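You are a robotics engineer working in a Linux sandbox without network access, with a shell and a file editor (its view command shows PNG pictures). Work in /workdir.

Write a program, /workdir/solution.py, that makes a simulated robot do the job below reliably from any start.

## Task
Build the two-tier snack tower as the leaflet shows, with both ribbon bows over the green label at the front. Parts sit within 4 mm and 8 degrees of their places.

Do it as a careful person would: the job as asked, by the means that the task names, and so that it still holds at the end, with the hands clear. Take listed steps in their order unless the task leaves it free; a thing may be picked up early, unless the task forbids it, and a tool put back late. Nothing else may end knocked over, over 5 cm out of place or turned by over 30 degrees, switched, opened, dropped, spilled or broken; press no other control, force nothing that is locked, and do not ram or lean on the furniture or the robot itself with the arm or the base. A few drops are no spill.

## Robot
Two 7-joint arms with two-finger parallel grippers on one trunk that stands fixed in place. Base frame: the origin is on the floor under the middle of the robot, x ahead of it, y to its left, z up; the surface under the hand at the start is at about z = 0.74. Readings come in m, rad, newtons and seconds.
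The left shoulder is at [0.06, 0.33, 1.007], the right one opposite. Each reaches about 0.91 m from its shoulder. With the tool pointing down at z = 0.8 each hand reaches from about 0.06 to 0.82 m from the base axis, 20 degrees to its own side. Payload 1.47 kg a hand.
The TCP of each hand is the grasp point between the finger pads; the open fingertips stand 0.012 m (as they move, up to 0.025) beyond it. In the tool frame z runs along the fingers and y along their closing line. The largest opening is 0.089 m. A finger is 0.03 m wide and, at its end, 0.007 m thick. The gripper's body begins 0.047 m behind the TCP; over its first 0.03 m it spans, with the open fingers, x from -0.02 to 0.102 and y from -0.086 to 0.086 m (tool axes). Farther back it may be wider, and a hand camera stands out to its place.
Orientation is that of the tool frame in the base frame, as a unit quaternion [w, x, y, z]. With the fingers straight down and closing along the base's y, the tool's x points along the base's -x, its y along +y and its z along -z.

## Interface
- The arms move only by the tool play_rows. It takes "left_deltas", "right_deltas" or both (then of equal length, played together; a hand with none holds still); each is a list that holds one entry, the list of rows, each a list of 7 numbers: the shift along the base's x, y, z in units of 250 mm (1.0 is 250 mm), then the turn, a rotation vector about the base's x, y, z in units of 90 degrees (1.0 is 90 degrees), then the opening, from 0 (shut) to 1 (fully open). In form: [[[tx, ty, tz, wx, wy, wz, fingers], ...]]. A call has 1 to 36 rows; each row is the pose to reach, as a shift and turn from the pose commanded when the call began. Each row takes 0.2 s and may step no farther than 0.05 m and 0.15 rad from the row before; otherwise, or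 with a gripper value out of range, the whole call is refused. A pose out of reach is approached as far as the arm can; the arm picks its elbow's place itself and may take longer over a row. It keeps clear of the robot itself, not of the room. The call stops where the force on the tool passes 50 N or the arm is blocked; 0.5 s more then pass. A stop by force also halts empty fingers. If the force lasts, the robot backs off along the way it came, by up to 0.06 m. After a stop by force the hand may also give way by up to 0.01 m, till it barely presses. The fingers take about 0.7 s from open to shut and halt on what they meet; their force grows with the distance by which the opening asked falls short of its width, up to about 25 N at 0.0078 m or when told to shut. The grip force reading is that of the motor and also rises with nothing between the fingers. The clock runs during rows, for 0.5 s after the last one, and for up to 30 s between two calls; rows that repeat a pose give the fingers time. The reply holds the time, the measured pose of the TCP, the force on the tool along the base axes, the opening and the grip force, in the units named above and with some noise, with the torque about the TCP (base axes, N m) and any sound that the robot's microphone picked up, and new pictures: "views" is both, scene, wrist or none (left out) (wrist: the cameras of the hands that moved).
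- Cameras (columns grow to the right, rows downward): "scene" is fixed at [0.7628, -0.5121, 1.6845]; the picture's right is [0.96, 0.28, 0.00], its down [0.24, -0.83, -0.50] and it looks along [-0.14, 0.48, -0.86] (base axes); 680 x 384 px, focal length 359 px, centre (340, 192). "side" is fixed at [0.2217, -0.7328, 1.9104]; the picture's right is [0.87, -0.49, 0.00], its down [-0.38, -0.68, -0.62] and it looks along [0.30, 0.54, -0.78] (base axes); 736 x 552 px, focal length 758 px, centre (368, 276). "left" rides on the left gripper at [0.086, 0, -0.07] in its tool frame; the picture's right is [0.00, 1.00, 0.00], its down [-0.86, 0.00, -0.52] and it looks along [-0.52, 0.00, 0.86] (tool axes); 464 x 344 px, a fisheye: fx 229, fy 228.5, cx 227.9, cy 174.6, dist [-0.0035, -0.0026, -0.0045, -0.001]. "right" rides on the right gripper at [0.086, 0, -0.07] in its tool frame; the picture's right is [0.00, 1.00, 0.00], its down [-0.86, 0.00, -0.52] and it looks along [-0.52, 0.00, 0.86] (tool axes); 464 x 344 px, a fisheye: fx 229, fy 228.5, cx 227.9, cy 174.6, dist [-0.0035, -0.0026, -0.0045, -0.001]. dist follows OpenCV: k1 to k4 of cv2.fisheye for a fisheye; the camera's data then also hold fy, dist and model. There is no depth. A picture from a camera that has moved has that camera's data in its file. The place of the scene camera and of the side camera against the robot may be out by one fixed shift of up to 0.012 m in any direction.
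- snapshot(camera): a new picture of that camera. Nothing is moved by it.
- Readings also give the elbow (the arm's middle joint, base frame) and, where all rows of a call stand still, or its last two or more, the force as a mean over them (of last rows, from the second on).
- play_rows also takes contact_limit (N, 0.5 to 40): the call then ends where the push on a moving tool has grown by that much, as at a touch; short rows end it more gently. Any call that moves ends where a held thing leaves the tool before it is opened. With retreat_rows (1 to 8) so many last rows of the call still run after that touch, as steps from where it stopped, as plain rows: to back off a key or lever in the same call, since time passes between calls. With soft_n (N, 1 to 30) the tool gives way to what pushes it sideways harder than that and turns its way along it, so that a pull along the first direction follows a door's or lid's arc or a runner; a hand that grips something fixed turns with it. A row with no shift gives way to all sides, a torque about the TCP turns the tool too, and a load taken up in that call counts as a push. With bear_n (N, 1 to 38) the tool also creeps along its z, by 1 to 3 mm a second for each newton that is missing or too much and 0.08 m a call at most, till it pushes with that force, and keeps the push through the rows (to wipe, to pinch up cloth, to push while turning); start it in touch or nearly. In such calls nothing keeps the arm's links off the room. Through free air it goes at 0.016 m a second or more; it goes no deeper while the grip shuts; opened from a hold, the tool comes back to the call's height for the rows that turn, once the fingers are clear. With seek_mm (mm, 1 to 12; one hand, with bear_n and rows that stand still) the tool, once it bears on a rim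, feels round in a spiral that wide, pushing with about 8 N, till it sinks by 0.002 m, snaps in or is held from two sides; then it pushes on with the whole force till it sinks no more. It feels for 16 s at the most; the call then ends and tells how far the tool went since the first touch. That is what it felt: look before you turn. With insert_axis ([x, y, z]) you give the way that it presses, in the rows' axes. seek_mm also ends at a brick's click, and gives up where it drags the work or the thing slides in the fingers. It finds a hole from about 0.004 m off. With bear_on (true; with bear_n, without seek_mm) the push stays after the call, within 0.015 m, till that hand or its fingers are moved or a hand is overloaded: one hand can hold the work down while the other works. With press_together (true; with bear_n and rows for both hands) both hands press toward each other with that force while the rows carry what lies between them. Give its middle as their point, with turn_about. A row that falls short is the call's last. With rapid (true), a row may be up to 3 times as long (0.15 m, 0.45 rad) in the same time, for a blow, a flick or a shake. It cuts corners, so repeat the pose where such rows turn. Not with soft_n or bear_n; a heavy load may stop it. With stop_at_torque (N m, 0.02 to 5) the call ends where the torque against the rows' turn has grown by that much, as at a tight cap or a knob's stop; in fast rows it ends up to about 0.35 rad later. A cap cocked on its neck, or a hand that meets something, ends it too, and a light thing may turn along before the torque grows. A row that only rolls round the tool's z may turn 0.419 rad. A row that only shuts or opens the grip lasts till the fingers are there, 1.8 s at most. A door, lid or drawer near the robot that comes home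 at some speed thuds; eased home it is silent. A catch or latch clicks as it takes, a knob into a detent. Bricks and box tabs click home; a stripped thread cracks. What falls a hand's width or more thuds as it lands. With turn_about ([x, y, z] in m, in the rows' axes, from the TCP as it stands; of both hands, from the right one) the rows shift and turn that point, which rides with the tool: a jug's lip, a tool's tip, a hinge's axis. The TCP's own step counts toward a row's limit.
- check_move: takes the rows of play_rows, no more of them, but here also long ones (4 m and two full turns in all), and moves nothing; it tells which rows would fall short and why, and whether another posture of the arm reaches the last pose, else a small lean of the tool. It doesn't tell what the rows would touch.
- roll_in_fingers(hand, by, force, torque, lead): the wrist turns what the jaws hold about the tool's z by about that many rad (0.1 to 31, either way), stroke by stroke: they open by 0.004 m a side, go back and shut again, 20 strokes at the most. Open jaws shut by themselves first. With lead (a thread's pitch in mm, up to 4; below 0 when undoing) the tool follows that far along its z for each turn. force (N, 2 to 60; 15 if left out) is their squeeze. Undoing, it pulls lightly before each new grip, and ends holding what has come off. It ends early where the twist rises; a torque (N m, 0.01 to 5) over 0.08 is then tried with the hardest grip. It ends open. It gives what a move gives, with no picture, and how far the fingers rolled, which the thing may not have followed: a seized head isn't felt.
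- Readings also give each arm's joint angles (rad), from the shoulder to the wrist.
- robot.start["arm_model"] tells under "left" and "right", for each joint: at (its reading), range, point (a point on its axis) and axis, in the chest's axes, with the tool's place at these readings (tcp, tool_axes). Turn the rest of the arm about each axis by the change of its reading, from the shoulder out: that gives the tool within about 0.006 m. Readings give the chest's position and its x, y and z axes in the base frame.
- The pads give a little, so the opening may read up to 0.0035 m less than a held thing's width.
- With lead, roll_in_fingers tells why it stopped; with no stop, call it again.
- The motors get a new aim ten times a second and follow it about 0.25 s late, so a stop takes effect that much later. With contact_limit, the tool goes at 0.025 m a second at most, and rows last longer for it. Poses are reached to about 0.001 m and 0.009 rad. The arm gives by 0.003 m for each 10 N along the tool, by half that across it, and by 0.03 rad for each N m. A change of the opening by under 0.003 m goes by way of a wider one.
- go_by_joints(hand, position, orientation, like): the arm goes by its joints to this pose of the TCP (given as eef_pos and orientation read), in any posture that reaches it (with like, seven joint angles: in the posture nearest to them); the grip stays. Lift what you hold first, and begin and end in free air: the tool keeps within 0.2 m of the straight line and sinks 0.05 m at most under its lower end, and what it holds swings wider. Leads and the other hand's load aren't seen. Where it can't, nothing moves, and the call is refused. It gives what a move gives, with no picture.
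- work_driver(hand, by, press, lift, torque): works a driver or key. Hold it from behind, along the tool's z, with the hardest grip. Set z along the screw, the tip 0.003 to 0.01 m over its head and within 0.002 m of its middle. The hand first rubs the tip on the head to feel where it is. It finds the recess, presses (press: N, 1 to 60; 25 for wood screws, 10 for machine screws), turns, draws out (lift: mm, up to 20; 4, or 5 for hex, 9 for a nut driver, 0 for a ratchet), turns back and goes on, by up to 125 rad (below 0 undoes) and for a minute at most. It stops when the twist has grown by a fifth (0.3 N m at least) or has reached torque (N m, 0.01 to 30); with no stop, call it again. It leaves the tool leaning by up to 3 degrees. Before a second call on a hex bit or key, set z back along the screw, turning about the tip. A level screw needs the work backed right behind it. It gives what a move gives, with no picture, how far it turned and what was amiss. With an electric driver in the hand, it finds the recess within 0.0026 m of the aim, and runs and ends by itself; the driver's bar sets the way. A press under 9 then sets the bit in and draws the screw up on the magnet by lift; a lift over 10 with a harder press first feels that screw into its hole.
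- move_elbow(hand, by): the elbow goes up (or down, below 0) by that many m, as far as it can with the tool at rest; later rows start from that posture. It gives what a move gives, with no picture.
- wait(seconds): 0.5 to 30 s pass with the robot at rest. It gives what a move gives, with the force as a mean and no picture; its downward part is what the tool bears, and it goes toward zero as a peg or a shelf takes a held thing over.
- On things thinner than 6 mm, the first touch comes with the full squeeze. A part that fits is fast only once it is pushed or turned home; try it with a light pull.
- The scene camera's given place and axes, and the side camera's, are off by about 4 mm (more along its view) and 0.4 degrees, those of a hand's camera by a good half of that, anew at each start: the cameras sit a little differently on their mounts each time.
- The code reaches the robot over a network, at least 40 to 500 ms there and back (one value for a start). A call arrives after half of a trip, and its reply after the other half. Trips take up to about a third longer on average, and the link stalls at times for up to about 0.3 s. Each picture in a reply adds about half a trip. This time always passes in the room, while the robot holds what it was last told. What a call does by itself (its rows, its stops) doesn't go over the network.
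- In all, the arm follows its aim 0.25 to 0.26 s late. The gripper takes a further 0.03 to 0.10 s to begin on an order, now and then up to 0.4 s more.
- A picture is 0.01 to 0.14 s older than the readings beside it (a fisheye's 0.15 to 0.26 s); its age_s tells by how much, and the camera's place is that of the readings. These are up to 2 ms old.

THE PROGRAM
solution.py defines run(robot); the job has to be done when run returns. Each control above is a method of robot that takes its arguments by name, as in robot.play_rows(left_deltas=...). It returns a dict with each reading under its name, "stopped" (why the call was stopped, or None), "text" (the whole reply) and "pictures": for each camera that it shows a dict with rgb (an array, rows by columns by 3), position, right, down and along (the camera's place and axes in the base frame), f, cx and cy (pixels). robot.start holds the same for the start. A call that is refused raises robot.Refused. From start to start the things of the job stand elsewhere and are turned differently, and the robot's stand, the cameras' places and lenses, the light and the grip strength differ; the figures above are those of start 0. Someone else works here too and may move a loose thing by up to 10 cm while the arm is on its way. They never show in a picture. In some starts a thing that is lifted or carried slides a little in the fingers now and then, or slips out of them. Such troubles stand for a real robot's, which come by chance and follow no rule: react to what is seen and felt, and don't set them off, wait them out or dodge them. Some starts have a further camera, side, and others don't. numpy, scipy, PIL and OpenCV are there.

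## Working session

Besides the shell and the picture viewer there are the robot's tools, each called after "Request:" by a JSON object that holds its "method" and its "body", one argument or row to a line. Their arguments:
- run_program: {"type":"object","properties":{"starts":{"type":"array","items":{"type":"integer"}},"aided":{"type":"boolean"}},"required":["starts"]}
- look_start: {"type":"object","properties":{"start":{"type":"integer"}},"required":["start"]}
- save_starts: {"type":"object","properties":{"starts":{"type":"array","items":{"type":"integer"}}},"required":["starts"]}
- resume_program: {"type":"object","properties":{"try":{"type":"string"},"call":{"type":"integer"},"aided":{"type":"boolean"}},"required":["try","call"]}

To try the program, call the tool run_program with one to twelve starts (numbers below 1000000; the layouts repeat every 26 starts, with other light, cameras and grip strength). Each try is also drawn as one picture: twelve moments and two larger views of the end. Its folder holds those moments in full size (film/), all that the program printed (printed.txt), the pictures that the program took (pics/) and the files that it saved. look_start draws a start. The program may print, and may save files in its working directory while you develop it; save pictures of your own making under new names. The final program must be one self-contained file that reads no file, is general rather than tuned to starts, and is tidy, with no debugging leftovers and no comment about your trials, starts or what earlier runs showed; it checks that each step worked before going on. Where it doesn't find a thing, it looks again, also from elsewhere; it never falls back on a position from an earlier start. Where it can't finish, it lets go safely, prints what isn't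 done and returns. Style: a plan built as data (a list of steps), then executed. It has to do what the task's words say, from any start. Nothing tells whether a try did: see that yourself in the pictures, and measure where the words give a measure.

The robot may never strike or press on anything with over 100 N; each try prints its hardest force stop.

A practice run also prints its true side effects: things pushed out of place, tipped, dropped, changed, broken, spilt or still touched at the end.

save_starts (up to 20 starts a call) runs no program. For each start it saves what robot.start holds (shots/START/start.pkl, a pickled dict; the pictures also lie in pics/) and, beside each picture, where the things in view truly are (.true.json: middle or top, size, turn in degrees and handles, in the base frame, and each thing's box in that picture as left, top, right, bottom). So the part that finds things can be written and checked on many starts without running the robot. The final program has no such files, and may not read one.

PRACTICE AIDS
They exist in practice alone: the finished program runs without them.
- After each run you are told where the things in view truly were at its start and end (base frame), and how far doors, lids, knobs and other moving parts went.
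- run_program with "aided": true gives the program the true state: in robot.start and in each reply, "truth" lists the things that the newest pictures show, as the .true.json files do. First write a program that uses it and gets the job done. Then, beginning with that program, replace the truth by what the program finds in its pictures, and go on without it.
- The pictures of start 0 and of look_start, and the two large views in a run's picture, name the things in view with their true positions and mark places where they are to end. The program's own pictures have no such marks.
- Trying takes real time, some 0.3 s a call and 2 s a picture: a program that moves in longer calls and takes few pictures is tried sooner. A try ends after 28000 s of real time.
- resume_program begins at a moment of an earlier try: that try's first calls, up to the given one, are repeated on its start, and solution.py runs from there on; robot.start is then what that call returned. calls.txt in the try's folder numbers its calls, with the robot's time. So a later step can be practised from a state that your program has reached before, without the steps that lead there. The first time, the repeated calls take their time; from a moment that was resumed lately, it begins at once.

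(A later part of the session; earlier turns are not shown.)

Request:
{"method": "run_program", "body": {
  "starts": [28,33,36,38,39,40,42,43,46,47,51,60],
  "aided": true
}}

```text
start 28: the program ran to its end; ended at 721 s after 431 calls; force stops 0; side effects: none; picture: runs/020_start28/film.png
truly, at the start (base frame, m): tower base middle [0.595, -0.16, 0.765], turned -90.0 degrees; pandan wafer pack middle [0.77, 0.096, 0.795], turned 133.0 degrees; chocolate wafer pack middle [0.597, 0.111, 0.795], turned -95.0 degrees; pandan wafer pack middle [0.569, 0.012, 0.795], turned 64.0 degrees; chocolate wafer pack middle [0.746, 0.198, 0.795], turned -50.0 degrees; pandan wafer pack middle [0.691, 0.322, 0.786], turned 18.0 degrees; chocolate wafer pack middle [0.63, 0.316, 0.786], turned -108.0 degrees; pandan wafer pack middle [0.388, -0.01, 0.759], turned -11.0 degrees; chocolate wafer pack middle [0.634, 0.217, 0.795], turned 110.0 degrees; toffee bar middle [0.491, 0.217, 0.784], turned -98.0 degrees; toffee bar middle [0.76, 0.316, 0.775], turned 53.0 degrees; toffee bar middle [0.748, -0.139, 0.784], turned -23.0 degrees; toffee bar middle [0.773, 0.151, 0.784], turned 4.0 degrees; card column middle [0.469, -0.335, 0.796], turned 88.0 degrees; upper tier middle [0.69, -0.35, 0.799], turned -90.0 degrees; large ribbon hoop middle [0.581, -0.49, 0.762], turned -90.0 degrees
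truly, at the end (base frame, m): tower base middle [0.595, -0.16, 0.765], turned -90.0 degrees; pandan wafer pack middle [0.595, -0.226, 0.809], turned 0.0 degrees; chocolate wafer pack middle [0.642, -0.206, 0.809], turned -135.0 degrees; pandan wafer pack middle [0.662, -0.16, 0.809], turned -90.0 degrees; chocolate wafer pack middle [0.548, -0.207, 0.809], turned -45.0 degrees; pandan wafer pack middle [0.595, -0.094, 0.809], turned -180.0 degrees; chocolate wafer pack middle [0.548, -0.114, 0.809], turned 45.0 degrees; pandan wafer pack middle [0.529, -0.16, 0.809], turned 90.0 degrees; chocolate wafer pack middle [0.642, -0.113, 0.809], turned -45.0 degrees; toffee bar middle [0.631, -0.16, 0.9], turned -92.0 degrees; toffee bar middle [0.595, -0.124, 0.9], turned 0.0 degrees; toffee bar middle [0.595, -0.195, 0.9], turned 0.0 degrees; toffee bar middle [0.559, -0.159, 0.9], turned 88.0 degrees; card column middle [0.595, -0.16, 0.81], turned 90.0 degrees; upper tier middle [0.595, -0.159, 0.897], turned -90.0 degrees; large ribbon hoop middle [0.586, -0.159, 0.794], turned -90.0 degrees
Trouble, lower the small hoop round the bars: the small hoop is not where it was.
The tower is built.

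start 33: the program ran to its end; ended at 832 s after 442 calls; force stops 0; side effects: none; picture: runs/020_start33/film.png
truly, at the start (base frame, m): tower base middle [0.595, -0.01, 0.765], turned -90.0 degrees; pandan wafer pack middle [0.733, 0.098, 0.795], turned -90.0 degrees; chocolate wafer pack middle [0.584, 0.306, 0.795], turned 180.0 degrees; pandan wafer pack middle [0.75, 0.483, 0.786], turned 116.0 degrees; chocolate wafer pack middle [0.649, 0.234, 0.795], turned 131.0 degrees; pandan wafer pack middle [0.601, 0.181, 0.795], turned -12.0 degrees; chocolate wafer pack middle [0.655, 0.465, 0.786], turned -155.0 degrees; pandan wafer pack middle [0.505, 0.205, 0.795], turned 130.0 degrees; chocolate wafer pack middle [0.833, 0.355, 0.751], turned -87.0 degrees; toffee bar middle [0.505, 0.312, 0.784], turned 49.0 degrees; toffee bar middle [0.474, 0.382, 0.784], turned -156.0 degrees; toffee bar middle [0.648, 0.348, 0.784], turned -55.0 degrees; toffee bar middle [0.606, 0.248, 0.784], turned 96.0 degrees; card column middle [0.503, -0.177, 0.796], turned -168.0 degrees; upper tier middle [0.69, -0.2, 0.799], turned -90.0 degrees; large ribbon hoop middle [0.581, -0.34, 0.762], turned -90.0 degrees
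truly, at the end (base frame, m): tower base middle [0.595, -0.01, 0.765], turned -90.0 degrees; pandan wafer pack middle [0.529, -0.009, 0.809], turned -90.0 degrees; chocolate wafer pack middle [0.643, -0.057, 0.809], turned 45.0 degrees; pandan wafer pack middle [0.595, 0.056, 0.809], turned -180.0 degrees; chocolate wafer pack middle [0.548, -0.056, 0.809], turned 135.0 degrees; pandan wafer pack middle [0.595, -0.075, 0.809], turned 0.0 degrees; chocolate wafer pack middle [0.642, 0.037, 0.809], turned 135.0 degrees; pandan wafer pack middle [0.662, -0.011, 0.809], turned 90.0 degrees; chocolate wafer pack middle [0.548, 0.036, 0.809], turned -135.0 degrees; toffee bar middle [0.596, 0.027, 0.9], turned -2.0 degrees; toffee bar middle [0.559, -0.009, 0.9], turned -92.0 degrees; toffee bar middle [0.595, -0.045, 0.9], turned 178.0 degrees; toffee bar middle [0.632, -0.011, 0.9], turned -91.0 degrees; upper tier middle [0.596, -0.01, 0.897], turned -92.0 degrees; large ribbon hoop middle [0.584, -0.01, 0.794], turned -90.0 degrees; small ribbon hoop middle [0.587, -0.009, 0.892], turned -91.0 degrees
The tower is built.

start 36: the program ran to its end; ended at 2399 s after 1113 calls; force stops 0; side effects: none; picture: runs/020_start36/film.png
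truly, at the start (base frame, m): tower base middle [0.595, -0.06, 0.765], turned -90.0 degrees; pandan wafer pack middle [0.595, 0.133, 0.795], turned -123.0 degrees; chocolate wafer pack middle [0.811, 0.233, 0.786], turned 71.0 degrees; pandan wafer pack middle [0.749, 0.239, 0.795], turned 57.0 degrees; chocolate wafer pack middle [0.834, 0.345, 0.786], turned 34.0 degrees; pandan wafer pack middle [0.749, -0.083, 0.795], turned -20.0 degrees; chocolate wafer pack middle [0.531, 0.151, 0.795], turned 98.0 degrees; pandan wafer pack middle [0.383, -0.072, 0.759], turned 11.0 degrees; chocolate wafer pack middle [0.392, 0.268, 0.751], turned 83.0 degrees; toffee bar middle [0.59, 0.448, 0.775], turned -141.0 degrees; toffee bar middle [0.519, 0.239, 0.784], turned -120.0 degrees; toffee bar middle [0.516, 0.1, 0.784], turned -41.0 degrees; toffee bar middle [0.7, 0.246, 0.784], turned -122.0 degrees; card column middle [0.577, -0.263, 0.796], turned 10.0 degrees; upper tier middle [0.69, -0.25, 0.799], turned -90.0 degrees; large ribbon hoop middle [0.581, -0.39, 0.762], turned -90.0 degrees
truly, at the end (base frame, m): tower base middle [0.595, -0.06, 0.765], turned -90.0 degrees; pandan wafer pack middle [0.662, -0.06, 0.809], turned 90.0 degrees; chocolate wafer pack middle [0.641, -0.013, 0.809], turned -45.0 degrees; pandan wafer pack middle [0.596, 0.007, 0.809], turned 180.0 degrees; chocolate wafer pack middle [0.548, -0.107, 0.809], turned -45.0 degrees; pandan wafer pack middle [0.595, -0.125, 0.809], turned 180.0 degrees; chocolate wafer pack middle [0.643, -0.106, 0.809], turned 45.0 degrees; pandan wafer pack middle [0.53, -0.06, 0.809], turned 90.0 degrees; chocolate wafer pack middle [0.549, -0.013, 0.809], turned 45.0 degrees; toffee bar middle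 [0.595, -0.024, 0.9], turned -178.0 degrees; toffee bar middle [0.597, -0.097, 0.9], turned -178.0 degrees; toffee bar middle [0.631, -0.06, 0.9], turned -88.0 degrees; toffee bar middle [0.559, -0.061, 0.9], turned 91.0 degrees; card column middle [0.595, -0.06, 0.81], turned -179.0 degrees; upper tier middle [0.595, -0.06, 0.897], turned -178.0 degrees; large ribbon hoop middle [0.585, -0.058, 0.794], turned -89.0 degrees
Trouble, check the whole tower: a part is out of its place.
Trouble, put a green pack at the right of the base: no grip on the green pack was found.
Trouble, put a green pack at the right of the base: no grip on the green pack was found.
Trouble, put a green pack at the right of the base: no grip on the green pack was found.
Trouble, put a green pack at the right of the base: no grip on the green pack was found.
Trouble, put a green pack at the right of the base: no grip on the green pack was found.
Trouble, put a green pack at the right of the base: no grip on the green pack was found.
Trouble, put a green pack at the right of the base: no grip on the green pack was found.
Trouble, put a green pack at the right of the base: no grip on the green pack was found.
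Trouble, put a green pack at the right of the base: no grip on the green pack was found.
Trouble, put a green pack at the right of the base: no grip on the green pack was found.
Trouble, put a green pack at the right of the base: no grip on the green pack was found.
Trouble, put a green pack at the right of the base: no grip on the green pack was found.
Trouble, put a green pack at the right of the base: no grip on the green pack was found.
Not done: put a green pack at the right of the base.
Not done: put a brown pack at the back right of the base.
Not done: check the whole tower.

start 38: the program ran to its end; ended at 710 s after 416 calls; force stops 0; side effects: none; picture: runs/020_start38/film.png
truly, at the start (base frame, m): tower base middle [0.636, 0.036, 0.765], turned 178.0 degrees; pandan wafer pack middle [0.597, 0.215, 0.795], turned -137.0 degrees; chocolate wafer pack middle [0.5, 0.424, 0.795], turned -43.0 degrees; pandan wafer pack middle [0.836, 0.288, 0.786], turned 22.0 degrees; chocolate wafer pack middle [0.68, 0.209, 0.795], turned -97.0 degrees; pandan wafer pack middle [0.679, 0.554, 0.786], turned 122.0 degrees; chocolate wafer pack middle [0.738, 0.508, 0.786], turned -67.0 degrees; pandan wafer pack middle [0.596, 0.368, 0.795], turned 98.0 degrees; chocolate wafer pack middle [0.746, 0.209, 0.795], turned 83.0 degrees; toffee bar middle [0.454, 0.273, 0.784], turned -166.0 degrees; toffee bar middle [0.611, 0.503, 0.775], turned -83.0 degrees; toffee bar middle [0.469, 0.339, 0.784], turned -45.0 degrees; toffee bar middle [0.645, 0.453, 0.784], turned -84.0 degrees; card column middle [0.477, 0.017, 0.796], turned 56.0 degrees; upper tier middle [0.685, -0.154, 0.799], turned -90.0 degrees; large ribbon hoop middle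 [0.575, -0.294, 0.762], turned -90.0 degrees
truly, at the end (base frame, m): tower base middle [0.637, 0.036, 0.765], turned -90.0 degrees; pandan wafer pack middle [0.638, -0.031, 0.809], turned -180.0 degrees; chocolate wafer pack middle [0.684, -0.012, 0.809], turned -135.0 degrees; pandan wafer pack middle [0.571, 0.036, 0.809], turned 90.0 degrees; chocolate wafer pack middle [0.684, 0.081, 0.809], turned -45.0 degrees; pandan wafer pack middle [0.638, 0.101, 0.809], turned -180.0 degrees; chocolate wafer pack middle [0.59, 0.083, 0.809], turned -135.0 degrees; pandan wafer pack middle [0.703, 0.036, 0.809], turned 91.0 degrees; chocolate wafer pack middle [0.59, -0.011, 0.809], turned 134.0 degrees; toffee bar middle [0.674, 0.036, 0.9], turned 89.0 degrees; toffee bar middle [0.602, 0.036, 0.9], turned -90.0 degrees; toffee bar middle [0.637, 0.0, 0.9], turned 0.0 degrees; toffee bar middle [0.638, 0.071, 0.9], turned 180.0 degrees; card column middle [0.637, 0.036, 0.81], turned 0.0 degrees; upper tier middle [0.637, 0.036, 0.897], turned 180.0 degrees; large ribbon hoop middle [0.626, 0.037, 0.794], turned -90.0 degrees
The tower is built.

start 39: the program ran to its end; ended at 1020 s after 543 calls; force stops 0; side effects: none; picture: runs/020_start39/film.png
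truly, at the start (base frame, m): tower base middle [0.595, -0.01, 0.765], turned -90.0 degrees; pandan wafer pack middle [0.845, 0.414, 0.759], turned 19.0 degrees; chocolate wafer pack middle [0.747, 0.47, 0.786], turned 50.0 degrees; pandan wafer pack middle [0.752, 0.08, 0.795], turned -73.0 degrees; chocolate wafer pack middle [0.466, 0.211, 0.795], turned -24.0 degrees; pandan wafer pack middle [0.391, 0.286, 0.751], turned -97.0 degrees; chocolate wafer pack middle [0.707, 0.3, 0.795], turned -4.0 degrees; pandan wafer pack middle [0.616, 0.482, 0.751], turned 179.0 degrees; chocolate wafer pack middle [0.505, 0.145, 0.795], turned -136.0 degrees; toffee bar middle [0.723, 0.211, 0.784], turned -152.0 degrees; toffee bar middle [0.521, 0.366, 0.784], turned -66.0 degrees; toffee bar middle [0.611, 0.181, 0.784], turned 81.0 degrees; toffee bar middle [0.404, 0.027, 0.756], turned -168.0 degrees; card column middle [0.511, -0.205, 0.796], turned -54.0 degrees; upper tier middle [0.69, -0.2, 0.799], turned -90.0 degrees; large ribbon hoop middle [0.581, -0.34, 0.762], turned -90.0 degrees
truly, at the end (base frame, m): tower base middle [0.587, -0.011, 0.765], turned -89.0 degrees; pandan wafer pack middle [0.521, -0.012, 0.809], turned -89.0 degrees; chocolate wafer pack middle [0.54, 0.035, 0.809], turned -134.0 degrees; pandan wafer pack middle [0.653, -0.011, 0.809], turned -89.0 degrees; chocolate wafer pack middle [0.634, -0.058, 0.809], turned 46.0 degrees; pandan wafer pack middle [0.587, 0.055, 0.809], turned -180.0 degrees; chocolate wafer pack middle [0.542, -0.059, 0.809], turned -44.0 degrees; pandan wafer pack middle [0.588, -0.077, 0.809], turned -179.0 degrees; chocolate wafer pack middle [0.633, 0.036, 0.809], turned 136.0 degrees; toffee bar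 middle [0.588, -0.047, 0.9], turned -1.0 degrees; toffee bar middle [0.587, 0.025, 0.9], turned 0.0 degrees; toffee bar middle [0.624, -0.011, 0.9], turned -90.0 degrees; toffee bar middle [0.551, -0.012, 0.9], turned 90.0 degrees; card column middle [0.588, -0.011, 0.81], turned -179.0 degrees; upper tier middle [0.588, -0.011, 0.897], turned -90.0 degrees; large ribbon hoop middle [0.579, -0.009, 0.794], turned -90.0 degrees
Trouble, put a toffee bar at the right of the upper tier: the toffee bar slipped out of the fingers.
Trouble, put a toffee bar at the front of the upper tier: the toffee bar slipped out of the fingers.
The tower is built.

start 40: the program ran to its end; ended at 1586 s after 791 calls; force stops 0; side effects: none; picture: runs/020_start40/film.png
truly, at the start (base frame, m): tower base middle [0.595, 0.04, 0.765], turned -90.0 degrees; pandan wafer pack middle [0.66, 0.193, 0.795], turned 70.0 degrees; chocolate wafer pack middle [0.685, 0.512, 0.786], turned -93.0 degrees; pandan wafer pack middle [0.524, 0.354, 0.795], turned 128.0 degrees; chocolate wafer pack middle [0.519, 0.522, 0.786], turned 55.0 degrees; pandan wafer pack middle [0.463, 0.428, 0.795], turned 22.0 degrees; chocolate wafer pack middle [0.701, 0.412, 0.795], turned -66.0 degrees; pandan wafer pack middle [0.375, 0.076, 0.751], turned 100.0 degrees; chocolate wafer pack middle [0.743, 0.042, 0.795], turned 115.0 degrees; toffee bar middle [0.522, 0.44, 0.784], turned -49.0 degrees; toffee bar middle [0.471, 0.261, 0.784], turned 123.0 degrees; toffee bar middle [0.823, 0.389, 0.748], turned 92.0 degrees; toffee bar middle [0.643, 0.339, 0.784], turned 149.0 degrees; card column middle [0.416, 0.006, 0.787], turned -95.0 degrees; upper tier middle [0.69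, -0.15, 0.799], turned -90.0 degrees; large ribbon hoop middle [0.581, -0.29, 0.762], turned -90.0 degrees
truly, at the end (base frame, m): tower base middle [0.595, 0.04, 0.765], turned -90.0 degrees; pandan wafer pack middle [0.66, 0.193, 0.795], turned 70.0 degrees; chocolate wafer pack middle [0.685, 0.512, 0.786], turned -93.0 degrees; pandan wafer pack middle [0.524, 0.354, 0.795], turned 128.0 degrees; chocolate wafer pack middle [0.519, 0.522, 0.786], turned 55.0 degrees; pandan wafer pack middle [0.463, 0.428, 0.795], turned 22.0 degrees; chocolate wafer pack middle [0.701, 0.412, 0.795], turned -66.0 degrees; pandan wafer pack middle [0.375, 0.076, 0.751], turned 100.0 degrees; chocolate wafer pack middle [0.743, 0.042, 0.795], turned 115.0 degrees; toffee bar middle [0.522, 0.44, 0.784], turned -49.0 degrees; toffee bar middle [0.471, 0.261, 0.784], turned 123.0 degrees; toffee bar middle [0.823, 0.389, 0.748], turned 92.0 degrees; toffee bar middle [0.643, 0.339, 0.784], turned 149.0 degrees; card column middle [0.416, 0.006, 0.787], turned -95.0 degrees; upper tier middle [0.69, -0.15, 0.799], turned -90.0 degrees; large ribbon hoop middle [0.581, -0.29, 0.762], turned -90.0 degrees
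Trouble, turn the base's label to the front: the base is not in sight.
Trouble, turn the base's label to the front: the base is not in sight.
Trouble, turn the base's label to the front: the base is not in sight.
Trouble, turn the base's label to the front: the base is not in sight.
Trouble, turn the base's label to the front: the base is not in sight.
Trouble, turn the base's label to the front: the base is not in sight.
Trouble, turn the base's label to the front: the base is not in sight.
Trouble, turn the base's label to the front: the base is not in sight.
Trouble, turn the base's label to the front: the base is not in sight.
Trouble, turn the base's label to the front: the base is not in sight.
Trouble, turn the base's label to the front: the base is not in sight.
Trouble, turn the base's label to the front: the base is not in sight.
Trouble, turn the base's label to the front: the base is not in sight.
Trouble, turn the base's label to the front: the base is not in sight.
Not done: turn the base's label to the front.
Not done: stand the column in the base's middle.
Not done: put a green pack at the back of the base.
Not done: put a green pack at the right of the base.
Not done: put a green pack at the left of the base.
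Not done: put a green pack at the front of the base.
Not done: put a brown pack at the back right of the base.
Not done: put a brown pack at the back left of the base.
Not done: put a brown pack at the front right of the base.
Not done: put a brown pack at the front left of the base.
Not done: lower the large hoop round the packs.
Not done: set the upper tier on the column.
Not done: put a toffee bar at the back of the upper tier.
Not done: put a toffee bar at the right of the upper tier.
Not done: put a toffee bar at the left of the upper tier.
Not done: put a toffee bar at the front of the upper tier.
Not done: lower the small hoop round the bars.
Not done: put the crescent in the post.
Not done: check the whole tower.

start 42: the program ran to its end; ended at 913 s after 471 calls; force stops 0; side effects: none; picture: runs/020_start42/film.png
truly, at the start (base frame, m): tower base middle [0.595, -0.06, 0.765], turned -90.0 degrees; pandan wafer pack middle [0.747, 0.333, 0.795], turned -140.0 degrees; chocolate wafer pack middle [0.567, 0.35, 0.795], turned -169.0 degrees; pandan wafer pack middle [0.867, 0.165, 0.786], turned -138.0 degrees; chocolate wafer pack middle [0.482, 0.142, 0.795], turned -177.0 degrees; pandan wafer pack middle [0.397, 0.034, 0.751], turned -88.0 degrees; chocolate wafer pack middle [0.595, 0.088, 0.795], turned 128.0 degrees; pandan wafer pack middle [0.681, 0.26, 0.795], turned -33.0 degrees; chocolate wafer pack middle [0.721, 0.147, 0.795], turned -18.0 degrees; toffee bar middle [0.772, 0.256, 0.784], turned 72.0 degrees; toffee bar middle [0.685, 0.408, 0.775], turned 75.0 degrees; toffee bar middle [0.491, 0.188, 0.784], turned 101.0 degrees; toffee bar middle [0.63, 0.423, 0.775], turned -128.0 degrees; card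 column middle [0.381, -0.187, 0.76], turned 14.0 degrees; upper tier middle [0.69, -0.25, 0.799], turned -90.0 degrees; large ribbon hoop middle [0.581, -0.39, 0.762], turned -90.0 degrees
truly, at the end (base frame, m): tower base middle [0.595, -0.06, 0.765], turned -90.0 degrees; pandan wafer pack middle [0.595, -0.126, 0.809], turned -180.0 degrees; chocolate wafer pack middle [0.549, -0.107, 0.809], turned 135.0 degrees; pandan wafer pack middle [0.595, 0.006, 0.809], turned 180.0 degrees; chocolate wafer pack middle [0.549, -0.013, 0.809], turned 45.0 degrees; pandan wafer pack middle [0.53, -0.061, 0.809], turned 90.0 degrees; chocolate wafer pack middle [0.642, -0.106, 0.809], turned 45.0 degrees; pandan wafer pack middle [0.662, -0.06, 0.809], turned 90.0 degrees; chocolate wafer pack middle [0.643, -0.013, 0.809], turned -45.0 degrees; toffee bar middle [0.56, -0.059, 0.9], turned 88.0 degrees; toffee bar middle [0.596, -0.024, 0.9], turned -2.0 degrees; toffee bar middle [0.631, -0.061, 0.9], turned 88.0 degrees; toffee bar middle [0.594, -0.095, 0.9], turned -2.0 degrees; card column middle [0.595, -0.059, 0.81], turned 180.0 degrees; upper tier middle [0.596, -0.059, 0.897], turned 88.0 degrees; large ribbon hoop middle [0.586, -0.058, 0.794], turned -90.0 degrees
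The tower is built.

start 43: the program ran to its end; ended at 840 s after 456 calls; force stops 0; side effects: none; picture: runs/020_start43/film.png
truly, at the start (base frame, m): tower base middle [0.645, 0.04, 0.765], turned -90.0 degrees; pandan wafer pack middle [0.558, 0.411, 0.795], turned 123.0 degrees; chocolate wafer pack middle [0.649, 0.318, 0.795], turned -69.0 degrees; pandan wafer pack middle [0.447, 0.093, 0.751], turned -94.0 degrees; chocolate wafer pack middle [0.613, 0.41, 0.795], turned 85.0 degrees; pandan wafer pack middle [0.872, 0.344, 0.786], turned -19.0 degrees; chocolate wafer pack middle [0.788, 0.524, 0.786], turned -137.0 degrees; pandan wafer pack middle [0.548, 0.234, 0.795], turned -42.0 degrees; chocolate wafer pack middle [0.702, 0.395, 0.795], turned -176.0 degrees; toffee bar middle [0.74, 0.177, 0.784], turned 147.0 degrees; toffee bar middle [0.644, 0.506, 0.775], turned 145.0 degrees; toffee bar middle [0.773, 0.233, 0.784], turned 42.0 degrees; toffee bar middle [0.701, 0.519, 0.775], turned 132.0 degrees; card column middle [0.542, -0.117, 0.796], turned 171.0 degrees; upper tier middle [0.74, -0.15, 0.799], turned -90.0 degrees; large ribbon hoop middle [0.631, -0.29, 0.762], turned -90.0 degrees
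truly, at the end (base frame, m): tower base middle [0.645, 0.04, 0.765], turned -90.0 degrees; pandan wafer pack middle [0.645, -0.026, 0.809], turned 180.0 degrees; chocolate wafer pack middle [0.692, -0.006, 0.809], turned 45.0 degrees; pandan wafer pack middle [0.58, 0.04, 0.809], turned 90.0 degrees; chocolate wafer pack middle [0.598, -0.007, 0.809], turned 135.0 degrees; pandan wafer pack middle [0.645, 0.106, 0.809], turned 0.0 degrees; chocolate wafer pack middle [0.598, 0.088, 0.809], turned -135.0 degrees; pandan wafer pack middle [0.712, 0.039, 0.809], turned 90.0 degrees; chocolate wafer pack middle [0.693, 0.087, 0.809], turned 135.0 degrees; toffee bar middle [0.645, 0.076, 0.9], turned 1.0 degrees; toffee bar middle [0.646, 0.006, 0.9], turned -180.0 degrees; toffee bar middle [0.609, 0.041, 0.9], turned 90.0 degrees; toffee bar middle [0.681, 0.041, 0.9], turned 91.0 degrees; card column middle [0.646, 0.041, 0.81], turned -90.0 degrees; upper tier middle [0.646, 0.041, 0.897], turned -90.0 degrees; large ribbon hoop middle [0.636, 0.042, 0.794], turned -90.0 degrees
The tower is built.

start 46: the program ran to its end; ended at 1070 s after 496 calls; force stops 0; side effects: none; picture: runs/020_start46/film.png
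truly, at the start (base frame, m): tower base middle [0.595, -0.06, 0.765], turned -90.0 degrees; pandan wafer pack middle [0.506, 0.437, 0.786], turned 15.0 degrees; chocolate wafer pack middle [0.532, 0.158, 0.795], turned 121.0 degrees; pandan wafer pack middle [0.706, 0.292, 0.795], turned -57.0 degrees; chocolate wafer pack middle [0.799, 0.216, 0.786], turned 1.0 degrees; pandan wafer pack middle [0.765, 0.276, 0.795], turned -74.0 degrees; chocolate wafer pack middle [0.798, 0.409, 0.786], turned -15.0 degrees; pandan wafer pack middle [0.653, 0.351, 0.795], turned -55.0 degrees; chocolate wafer pack middle [0.641, 0.418, 0.786], turned -83.0 degrees; toffee bar middle [0.562, 0.206, 0.784], turned 24.0 degrees; toffee bar middle [0.491, 0.325, 0.784], turned 89.0 degrees; toffee bar middle [0.41, -0.105, 0.748], turned -92.0 degrees; toffee bar middle [0.515, 0.215, 0.784], turned -135.0 degrees; card column middle [0.38, -0.186, 0.76], turned 1.0 degrees; upper tier middle [0.69, -0.25, 0.799], turned -90.0 degrees; large ribbon hoop middle [0.581, -0.39, 0.762], turned -90.0 degrees
truly, at the end (base frame, m): tower base middle [0.588, -0.06, 0.765], turned -89.0 degrees; pandan wafer pack middle [0.589, -0.127, 0.809], turned -180.0 degrees; chocolate wafer pack middle [0.635, -0.106, 0.809], turned -134.0 degrees; pandan wafer pack middle [0.522, -0.06, 0.809], turned 91.0 degrees; chocolate wafer pack middle [0.542, -0.108, 0.809], turned -45.0 degrees; pandan wafer pack middle [0.653, -0.06, 0.809], turned -89.0 degrees; chocolate wafer pack middle [0.541, -0.014, 0.809], turned -134.0 degrees; pandan wafer pack middle [0.588, 0.007, 0.809], turned -179.0 degrees; chocolate wafer pack middle [0.635, -0.013, 0.809], turned -44.0 degrees; toffee bar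 middle [0.59, -0.096, 0.9], turned 0.0 degrees; toffee bar middle [0.589, -0.024, 0.9], turned 1.0 degrees; toffee bar middle [0.553, -0.061, 0.9], turned -89.0 degrees; toffee bar middle [0.626, -0.06, 0.9], turned -89.0 degrees; card column middle [0.589, -0.06, 0.81], turned 91.0 degrees; upper tier middle [0.589, -0.061, 0.897], turned 91.0 degrees; large ribbon hoop middle [0.579, -0.06, 0.794], turned -90.0 degrees
Trouble, stand the column in the base's middle: the left arm did not get to the card column.
Trouble, stand the column in the base's middle: the card column slipped out of the fingers.
Trouble, put a brown pack at the back right of the base: the brown pack slipped out of the fingers.
The tower is built.

start 47: the program ran to its end; ended at 906 s after 449 calls; force stops 0; side effects: none; picture: runs/020_start47/film.png
truly, at the start (base frame, m): tower base middle [0.595, 0.04, 0.765], turned -90.0 degrees; pandan wafer pack middle [0.461, 0.374, 0.795], turned -131.0 degrees; chocolate wafer pack middle [0.733, 0.079, 0.795], turned 114.0 degrees; pandan wafer pack middle [0.74, 0.293, 0.795], turned 115.0 degrees; chocolate wafer pack middle [0.491, 0.215, 0.795], turned 76.0 degrees; pandan wafer pack middle [0.562, 0.33, 0.795], turned 57.0 degrees; chocolate wafer pack middle [0.785, 0.522, 0.786], turned -124.0 degrees; pandan wafer pack middle [0.389, 0.106, 0.759], turned 169.0 degrees; chocolate wafer pack middle [0.503, 0.312, 0.795], turned -78.0 degrees; toffee bar middle [0.821, 0.353, 0.775], turned 51.0 degrees; toffee bar middle [0.703, 0.526, 0.748], turned 1.0 degrees; toffee bar middle [0.65, 0.314, 0.784], turned 74.0 degrees; toffee bar middle [0.668, 0.443, 0.784], turned 90.0 degrees; card column middle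 [0.752, -0.008, 0.796], turned 81.0 degrees; upper tier middle [0.69, -0.15, 0.799], turned -90.0 degrees; large ribbon hoop middle [0.58, -0.29, 0.762], turned -90.0 degrees
truly, at the end (base frame, m): tower base middle [0.595, 0.04, 0.765], turned -90.0 degrees; pandan wafer pack middle [0.596, 0.106, 0.809], turned 180.0 degrees; chocolate wafer pack middle [0.548, 0.087, 0.809], turned 45.0 degrees; pandan wafer pack middle [0.595, -0.026, 0.809], turned 0.0 degrees; chocolate wafer pack middle [0.642, -0.006, 0.809], turned 45.0 degrees; pandan wafer pack middle [0.662, 0.04, 0.809], turned 90.0 degrees; chocolate wafer pack middle [0.548, -0.006, 0.809], turned -46.0 degrees; pandan wafer pack middle [0.53, 0.041, 0.809], turned 90.0 degrees; chocolate wafer pack middle [0.642, 0.086, 0.809], turned 135.0 degrees; toffee bar middle [0.596, 0.075, 0.9], turned 0.0 degrees; toffee bar middle [0.559, 0.038, 0.9], turned 90.0 degrees; toffee bar middle [0.596, 0.002, 0.9], turned 0.0 degrees; toffee bar middle [0.632, 0.039, 0.9], turned 90.0 degrees; card column middle [0.596, 0.04, 0.81], turned 90.0 degrees; upper tier middle [0.596, 0.039, 0.897], turned 180.0 degrees; large ribbon hoop middle [0.586, 0.041, 0.794], turned -90.0 degrees
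The tower is built.

start 51: the program ran to its end; ended at 871 s after 504 calls; force stops 0; side effects: none; picture: runs/020_start51/film.png
truly, at the start (base frame, m): tower base middle [0.595, 0.04, 0.765], turned -90.0 degrees; pandan wafer pack middle [0.773, 0.331, 0.795], turned -142.0 degrees; chocolate wafer pack middle [0.615, 0.176, 0.795], turned 11.0 degrees; pandan wafer pack middle [0.855, 0.427, 0.759], turned -9.0 degrees; chocolate wafer pack middle [0.669, 0.201, 0.795], turned 168.0 degrees; pandan wafer pack middle [0.753, 0.253, 0.795], turned -70.0 degrees; chocolate wafer pack middle [0.505, 0.538, 0.759], turned 170.0 degrees; pandan wafer pack middle [0.458, 0.285, 0.795], turned -54.0 degrees; chocolate wafer pack middle [0.385, 0.225, 0.751], turned -99.0 degrees; toffee bar middle [0.698, 0.521, 0.775], turned -93.0 degrees; toffee bar middle [0.606, 0.386, 0.784], turned -99.0 degrees; toffee bar middle [0.461, 0.384, 0.784], turned 15.0 degrees; toffee bar middle [0.737, 0.097, 0.784], turned 43.0 degrees; card column middle [0.475, -0.155, 0.796], turned 160.0 degrees; upper tier middle [0.69, -0.15, 0.799], turned -90.0 degrees; large ribbon hoop middle [0.581, -0.29, 0.762], turned -90.0 degrees
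truly, at the end (base frame, m): tower base middle [0.591, 0.04, 0.765], turned -89.0 degrees; pandan wafer pack middle [0.59, 0.106, 0.809], turned 1.0 degrees; chocolate wafer pack middle [0.636, 0.088, 0.809], turned -44.0 degrees; pandan wafer pack middle [0.525, 0.039, 0.809], turned 91.0 degrees; chocolate wafer pack middle [0.638, -0.006, 0.809], turned 46.0 degrees; pandan wafer pack middle [0.658, 0.041, 0.809], turned -89.0 degrees; chocolate wafer pack middle [0.544, -0.007, 0.809], turned -44.0 degrees; pandan wafer pack middle [0.593, -0.026, 0.809], turned 1.0 degrees; chocolate wafer pack middle [0.543, 0.086, 0.809], turned 46.0 degrees; toffee bar middle [0.628, 0.042, 0.9], turned -88.0 degrees; toffee bar middle [0.59, 0.076, 0.9], turned 3.0 degrees; toffee bar middle [0.594, 0.004, 0.9], turned -178.0 degrees; toffee bar middle [0.555, 0.039, 0.9], turned 92.0 degrees; card column middle [0.591, 0.041, 0.81], turned 2.0 degrees; upper tier middle [0.592, 0.04, 0.897], turned -178.0 degrees; large ribbon hoop middle [0.582, 0.042, 0.794], turned -88.0 degrees
The tower is built.

start 60: the program ran to its end; ended at 937 s after 516 calls; force stops 0; side effects: none; picture: runs/020_start60/film.png
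truly, at the start (base frame, m): tower base middle [0.645, -0.01, 0.765], turned -90.0 degrees; pandan wafer pack middle [0.613, 0.22, 0.795], turned 23.0 degrees; chocolate wafer pack middle [0.593, 0.376, 0.795], turned -173.0 degrees; pandan wafer pack middle [0.761, 0.293, 0.795], turned 84.0 degrees; chocolate wafer pack middle [0.6, 0.157, 0.795], turned 1.0 degrees; pandan wafer pack middle [0.761, 0.135, 0.795], turned 90.0 degrees; chocolate wafer pack middle [0.44, 0.216, 0.786], turned -27.0 degrees; pandan wafer pack middle [0.892, 0.296, 0.751], turned 86.0 degrees; chocolate wafer pack middle [0.736, 0.497, 0.751], turned 0.0 degrees; toffee bar middle [0.549, 0.138, 0.784], turned -105.0 degrees; toffee bar middle [0.458, 0.088, 0.748], turned -86.0 degrees; toffee bar middle [0.784, 0.04, 0.784], turned 28.0 degrees; toffee bar middle [0.548, 0.238, 0.784], turned -116.0 degrees; card column middle [0.471, -0.106, 0.787], turned -151.0 degrees; upper tier middle [0.74, -0.2, 0.799], turned -90.0 degrees; large ribbon hoop middle [0.631, -0.34, 0.762], turned -90.0 degrees
truly, at the end (base frame, m): tower base middle [0.643, -0.02, 0.765], turned -89.0 degrees; pandan wafer pack middle [0.642, -0.086, 0.809], turned -180.0 degrees; chocolate wafer pack middle [0.689, 0.027, 0.809], turned 135.0 degrees; pandan wafer pack middle [0.709, -0.02, 0.809], turned 91.0 degrees; chocolate wafer pack middle [0.596, -0.067, 0.809], turned -44.0 degrees; pandan wafer pack middle [0.643, 0.046, 0.809], turned 1.0 degrees; chocolate wafer pack middle [0.69, -0.067, 0.809], turned 46.0 degrees; pandan wafer pack middle [0.576, -0.02, 0.809], turned -90.0 degrees; chocolate wafer pack middle [0.595, 0.027, 0.809], turned 45.0 degrees; toffee bar middle [0.679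, -0.019, 0.9], turned 92.0 degrees; toffee bar middle [0.607, -0.023, 0.9], turned 92.0 degrees; toffee bar middle [0.64, 0.015, 0.9], turned 1.0 degrees; toffee bar middle [0.644, -0.057, 0.9], turned 2.0 degrees; card column middle [0.642, -0.02, 0.81], turned -179.0 degrees; upper tier middle [0.642, -0.021, 0.897], turned -88.0 degrees; large ribbon hoop middle [0.633, -0.02, 0.794], turned -89.0 degrees
The tower is built.
```

```bash
cd /workdir; head -30 runs/020_start40/notes.txt | cut -c1-160; grep -h "TRUTH" runs/020_*/notes.txt | cut -c1-250; grep -m1 -B22 "Trouble" runs/020_start36/notes.txt | cut -c1-140; cd dev; python3 tools/rec.py 020_start40 3 5 13 17
```

```text
[0] STEP find the parts 0
[0] mat [0.6152 0.0481 0.74  ]
[70] leaflet [ 0.17 -0.01  0.  ] 0.0255 0.634
[70] search large hoop [ 0.5811 -0.2885  0.762 ] 8104 0.82 0.57
[70] search small hoop [ 0.5861 -0.2884  0.762 ] 5549 0.83 0.59
[70] search green pack [0.6591 0.1897 0.795 ] 6962 0.85 0.56
[70] search green pack [0.5238 0.351  0.795 ] 3462 0.92 0.62
[70] search green pack [0.4625 0.4249 0.795 ] 3336 0.94 0.61
[70] search brown pack [0.7003 0.4086 0.795 ] 4585 0.92 0.68
[70] search brown pack [0.7421 0.0386 0.795 ] 3514 0.85 0.65
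[70] search brown pack [0.5189 0.5192 0.786 ] 3325 0.79 0.77
[70] search brown pack [0.6851 0.5093 0.786 ] 2743 0.84 0.82
[70] search toffee bar [0.6424 0.3359 0.784 ] 2824 0.87 0.79
[70] search toffee bar [0.8238 0.3852 0.748 ] 2401 0.94 0.62
[70] search toffee bar [0.4708 0.2581 0.784 ] 2298 0.84 0.63
[70] search toffee bar [0.5217 0.4374 0.784 ] 2035 0.88 0.69
[70] missing ['base', 'upper tier', 'green pack', 'crescent topper', 'card column']
[92] missing ['base', 'upper tier', 'green pack', 'crescent topper', 'card column']
[118] STEP turn the base's label to the front 242
[118] Trouble, turn the base's label to the front: the base is not in sight.
[118] missing ['base', 'upper tier', 'green pack', 'crescent topper', 'card column']
[140] missing ['base', 'upper tier', 'green pack', 'crescent topper', 'card column']
[166] search green pack [0.3702 0.0714 0.751 ] 4236 0.62 0.51
[166] STEP turn the base's label to the front 338
[166] Trouble, turn the base's label to the front: the base is not in sight.
[166] missing ['base', 'upper tier', 'crescent topper', 'card column']
[188] missing ['base', 'upper tier', 'crescent topper', 'card column']
[214] STEP turn the base's label to the front 435
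[214] Trouble, turn the base's label to the front: the base is not in sight.
[214] missing ['base', 'upper tier', 'crescent topper', 'card column']
[431] TRUTH 16 []
[442] TRUTH 16 []
[1113] TRUTH 16 []
[416] TRUTH 16 []
[543] TRUTH 16 []
[791] TRUTH 16 [(('pandan wafer pack', 0.38, 0.08), 90), (('toffee bar', 0.82, 0.39), 90)]
[471] TRUTH 16 [(('card column', 0.59, -0.06), 180)]
[456] TRUTH 16 []
[496] TRUTH 16 []
[449] TRUTH 16 []
[504] TRUTH 16 []
[516] TRUTH 16 []
[483] INSERT put the crescent in the post [-0.17  0.54  0.34] 0.179 [-0.3 -0.5  0.6]
[487] follow upper tier [-0.29  0.16 -0.05] 0.134 0.859 71
[487] track crescent topper [-0.1   0.43 -0.14] 1.2 0.696 102
[487] STEP check the whole tower 1.03e+03
[494] follow upper tier [0.43 0.57 0.1 ] 0.236 0.85 193
[494] final card column [ 0.5592  0.402  -0.978 ] 1.54 0 0
[494] final green pack [ 3.05  1.   -0.31] 4.27 0.784 37
[494] final green pack [ 8.19  0.13 -0.2 ] 2.79 0.322 59
[494] final green pack [ 0.4104  0.9499 -0.8932] 1.32 0.841 63
[494] final green pack [ 4.71 -3.57 -0.71] 2.89 0.431 51
[494] final brown pack [ 6.92  1.7  -0.02] 2.85 0.565 69
[494] final brown pack [-1.3   0.71 -1.05] 1.97 0.775 40
[494] final brown pack [ 6.01 -2.87 -0.64] 2.95 0.529 51
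[494] final brown pack [ 2.68 -2.09 -0.6 ] 2.19 0.667 42
[494] final large hoop [ 3.51  0.45 -0.44] 2.15 0.492 254
[494] final upper tier [-0.47  0.76  0.21] 1.21 0.85 207
[494] final toffee bar [-0.08 -0.19  0.14] 0.551 0.918 97
[494] final toffee bar [ 0.58 -0.35  0.04] 0.477 0.899 89
[494] final toffee bar [ 0.96  0.65 -0.14] 0.492 0.892 111
[494] final toffee bar [-0.09  1.07 -0.14] 0.488 0.896 154
[494] final small hoop [-0.27  0.27  1.47] 1.39 0.479 340
[494] final crescent topper [-0.3241  0.0215  0.5127] 1.59 0.718 323
[494] Trouble, check the whole tower: a part is out of its place.
```

View /tmp/v/a.png

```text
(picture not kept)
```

```bash
cd /workdir/dev; cat p3_view.py
```

```text
# ---------------------------------------------------------------- pictures

WOOD, BLUE, PAPER, WHITE, CARD, BROWN, YELLOW, GREEN, RED, VAGUE, UNSEEN = range(11)


def disc(size):
    return cv2.getStructuringElement(cv2.MORPH_ELLIPSE, (size, size))


def tidy(mask, close, open_):
    mask = cv2.morphologyEx(mask.astype(np.uint8), cv2.MORPH_OPEN, disc(2) | 1)
    mask = cv2.morphologyEx(mask, cv2.MORPH_CLOSE, disc(close))
    return cv2.morphologyEx(mask, cv2.MORPH_OPEN, disc(open_)) > 0


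def tones(image, blur):
    """Log red over green, log green over blue and log green."""
    logs = np.log(cv2.GaussianBlur(image, (0, 0), blur) + 4)
    return np.dstack([logs[..., 0] - logs[..., 1], logs[..., 1] - logs[..., 2], logs[..., 1]])


@dataclass
class Camera:
    """What has been learnt about a camera: how it sits on its mount, and how it shows mat and wood."""
    mount: np.ndarray = field(default_factory=pose)
    mat: tuple = (-0.2, -0.2, 4.7)
    wood: float = -0.095

    def label(self, image):
        """The colour of every pixel, judged against the blue of the mat."""
        sharp, smooth = tones(image, 0.7), tones(image, 1.3)
        a, b, light = np.moveaxis(smooth, -1, 0)
        blue = (a + b < -0.2) & (np.abs(a - b) < 0.15) & (light > 3.8)
        if blue.sum() > 4000:
            self.mat = np.median(smooth[blue], 0)
        a, b, light = np.moveaxis(smooth - self.mat, -1, 0)
        tan, hue = (np.abs(a - 0.41) < 0.1) & (np.abs(b - 0.52) < 0.12), 0.67 * b - a - 0.068 * light
        if tan.sum() > 20000:
            self.wood = np.median(hue[tan])
        a, b, light = np.moveaxis(sharp - self.mat, -1, 0)
        plain = (np.abs(a - 0.2) < 0.11) & (np.abs(b - 0.25) < 0.17)
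        red = a - b > 0.55
        labels = np.where(light < -0.55, VAGUE, WOOD).astype(np.uint8)
        for colour, mask in (
                (BLUE, (np.abs(a) < 0.1) & (np.abs(b) < 0.12)), (PAPER, plain),
                (WHITE, plain & (b > 0.26) & (light > 0.35)),
                (CARD, tidy(tan & (hue > self.wood + 0.018), 5, 5)), (VAGUE, plain & (light < -0.6)),
                (BROWN, tidy((a - 0.7 * b > 0.16 + 0.05 * light) & (a > 0.33) & (light < 0.2) & ~red, 9, 3)),
                (YELLOW, tidy((b > 0.62) & (a > 0.25) & (b - a > 0.26), 7, 3)),
                (GREEN, tidy((a < 0.1) & (b > 0.4) & (b - a > 0.45), 7, 3)), (RED, red), (UNSEEN, light < -2.4)):
            labels[mask] = colour
        for colour in (WOOD, PAPER, CARD):
            mask = (labels == colour).astype(np.uint8)
            labels[mask > cv2.morphologyEx(mask, cv2.MORPH_OPEN, disc(3) | 1)] = VAGUE
        return labels


class View:
    """One picture with the colour of each pixel. In `labels`, those before the robot's own solids count as unseen."""

    def __init__(self, picture, camera, robot=()):
        self.camera = camera
        axes = np.array([picture["right"], picture["down"], picture["along"]]).T
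        self.given = pose(picture["position"], Rotation.from_matrix(axes).as_matrix())
        self.focal = picture["f"], picture.get("fy", picture["f"])
        self.centre = picture["cx"], picture["cy"]
        self.bend = picture.get("dist") if picture.get("model") == "fisheye" else None
        self.image = np.ascontiguousarray(picture["rgb"])
        self.colours, self.robot = camera.label(self.image.astype(np.float32)), robot
        self.labels = np.where(self.outline(robot), UNSEEN, self.colours)

    @property
    def eye(self):
        return self.given @ self.camera.mount

    def pixels(self, x, y, z):
        """Columns and rows of points in the camera's axes."""
        if self.bend is None:
            scale = 1 / np.maximum(z, 1e-3)
        else:
            radius = np.sqrt(x * x + y * y) + 1e-9
            angle = np.arctan2(radius, z)
            k, square = self.bend, np.minimum(angle * angle, 2)
            scale = angle * (1 + square * (k[0] + square * (k[1] + square * (k[2] + square * k[3])))) / radius
        return self.centre[0] + self.focal[0] * x * scale, self.centre[1] + self.focal[1] * y * scale

    def project(self, points, eye=None):
        local = apply(inv(self.eye if eye is None else eye), points)
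        return np.stack(self.pixels(*np.moveaxis(local, -1, 0)), -1)

    def rays(self, columns, rows):
        """Rough directions of pixels in the base frame."""
        x, y = (columns - self.centre[0]) / self.focal[0], (rows - self.centre[1]) / self.focal[1]
        angle = np.hypot(x, y) + 1e-9
        z = np.ones_like(x) if self.bend is None else angle / np.tan(angle)
        return unit(np.stack([x, y, z], -1)) @ self.eye[:3, :3].T

    def outline(self, solids, margin=1):
        """The pixels that show these solids."""
        mask = np.zeros_like(self.colours)
        ring = np.array([(math.cos(a), math.sin(a), 0) for a in np.arange(32) * np.pi / 16])
        square = ring / np.abs(ring).max(1, keepdims=True)
        for row in solids:
            loop = square * row[12:15] + ring * (row[15] + row[16])
            points = np.vstack([loop + Z * (row[14] + row[16]) * height for height in (-1, -0.5, 0, 0.5, 1)])
            points = points @ row[3:12].reshape(3, 3).T + row[:3]
            points = points[unit(points - self.eye[:3, 3]) @ self.eye[:3, 2] > 0.1]
            if len(points) > 2:
                cv2.fillConvexPoly(mask, cv2.convexHull(self.project(points).round().astype(np.int32)), 1)
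        return cv2.dilate(mask, disc(2 * margin + 1)) > 0


def evidence(labels, colours):
    """Per pixel: 1 for the colours, -1 for bare background, about 0 where something else may hide it."""
    table = np.full(UNSEEN + 1, -0.2, np.float32)
    table[[WOOD, BLUE, PAPER]], table[[VAGUE, UNSEEN]] = -1, 0
    table[list(colours)] = 1
    return cv2.GaussianBlur(table[labels], (0, 0), 1.5)


def hidden(points, eye, solids, margin):
    """Which points lie behind one of the solids, grown by the margin, as seen from the eye."""
    if not len(solids):
        return np.zeros(len(points), bool)
    solids = np.asarray(solids)
    axes = solids[:, 3:12].reshape(-1, 3, 3)
    start = (points - solids[:, None, :3]) @ axes
    way = (eye - points) @ axes + 1e-9
    half = solids[:, None, 12:15] + solids[:, None, 15:16] * [1, 1, 0] + margin
    a, b = (-half - start) / way, (half - start) / way
    radius = np.where(solids[:, 15:16] > 0, half[..., 0], 9.0)
    flat = (way[..., :2] ** 2).sum(-1)
    middle = -(start * way)[..., :2].sum(-1) / flat
    chord = np.sqrt(np.clip(middle ** 2 - ((start[..., :2] ** 2).sum(-1) - radius ** 2) / flat, 0, None))
    enter = np.maximum(np.minimum(a, b).max(-1), np.maximum(middle - chord, 0))
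    leave = np.minimum(np.maximum(a, b).min(-1), np.minimum(middle + chord, 1))
    return (enter < leave).any(0)


def sample(image, columns, rows, outside=0, method=cv2.INTER_LINEAR):
    columns, rows = (np.atleast_2d(np.asarray(v, np.float32)) for v in (columns, rows))
    return cv2.remap(image, columns, rows, method, borderValue=outside)
```

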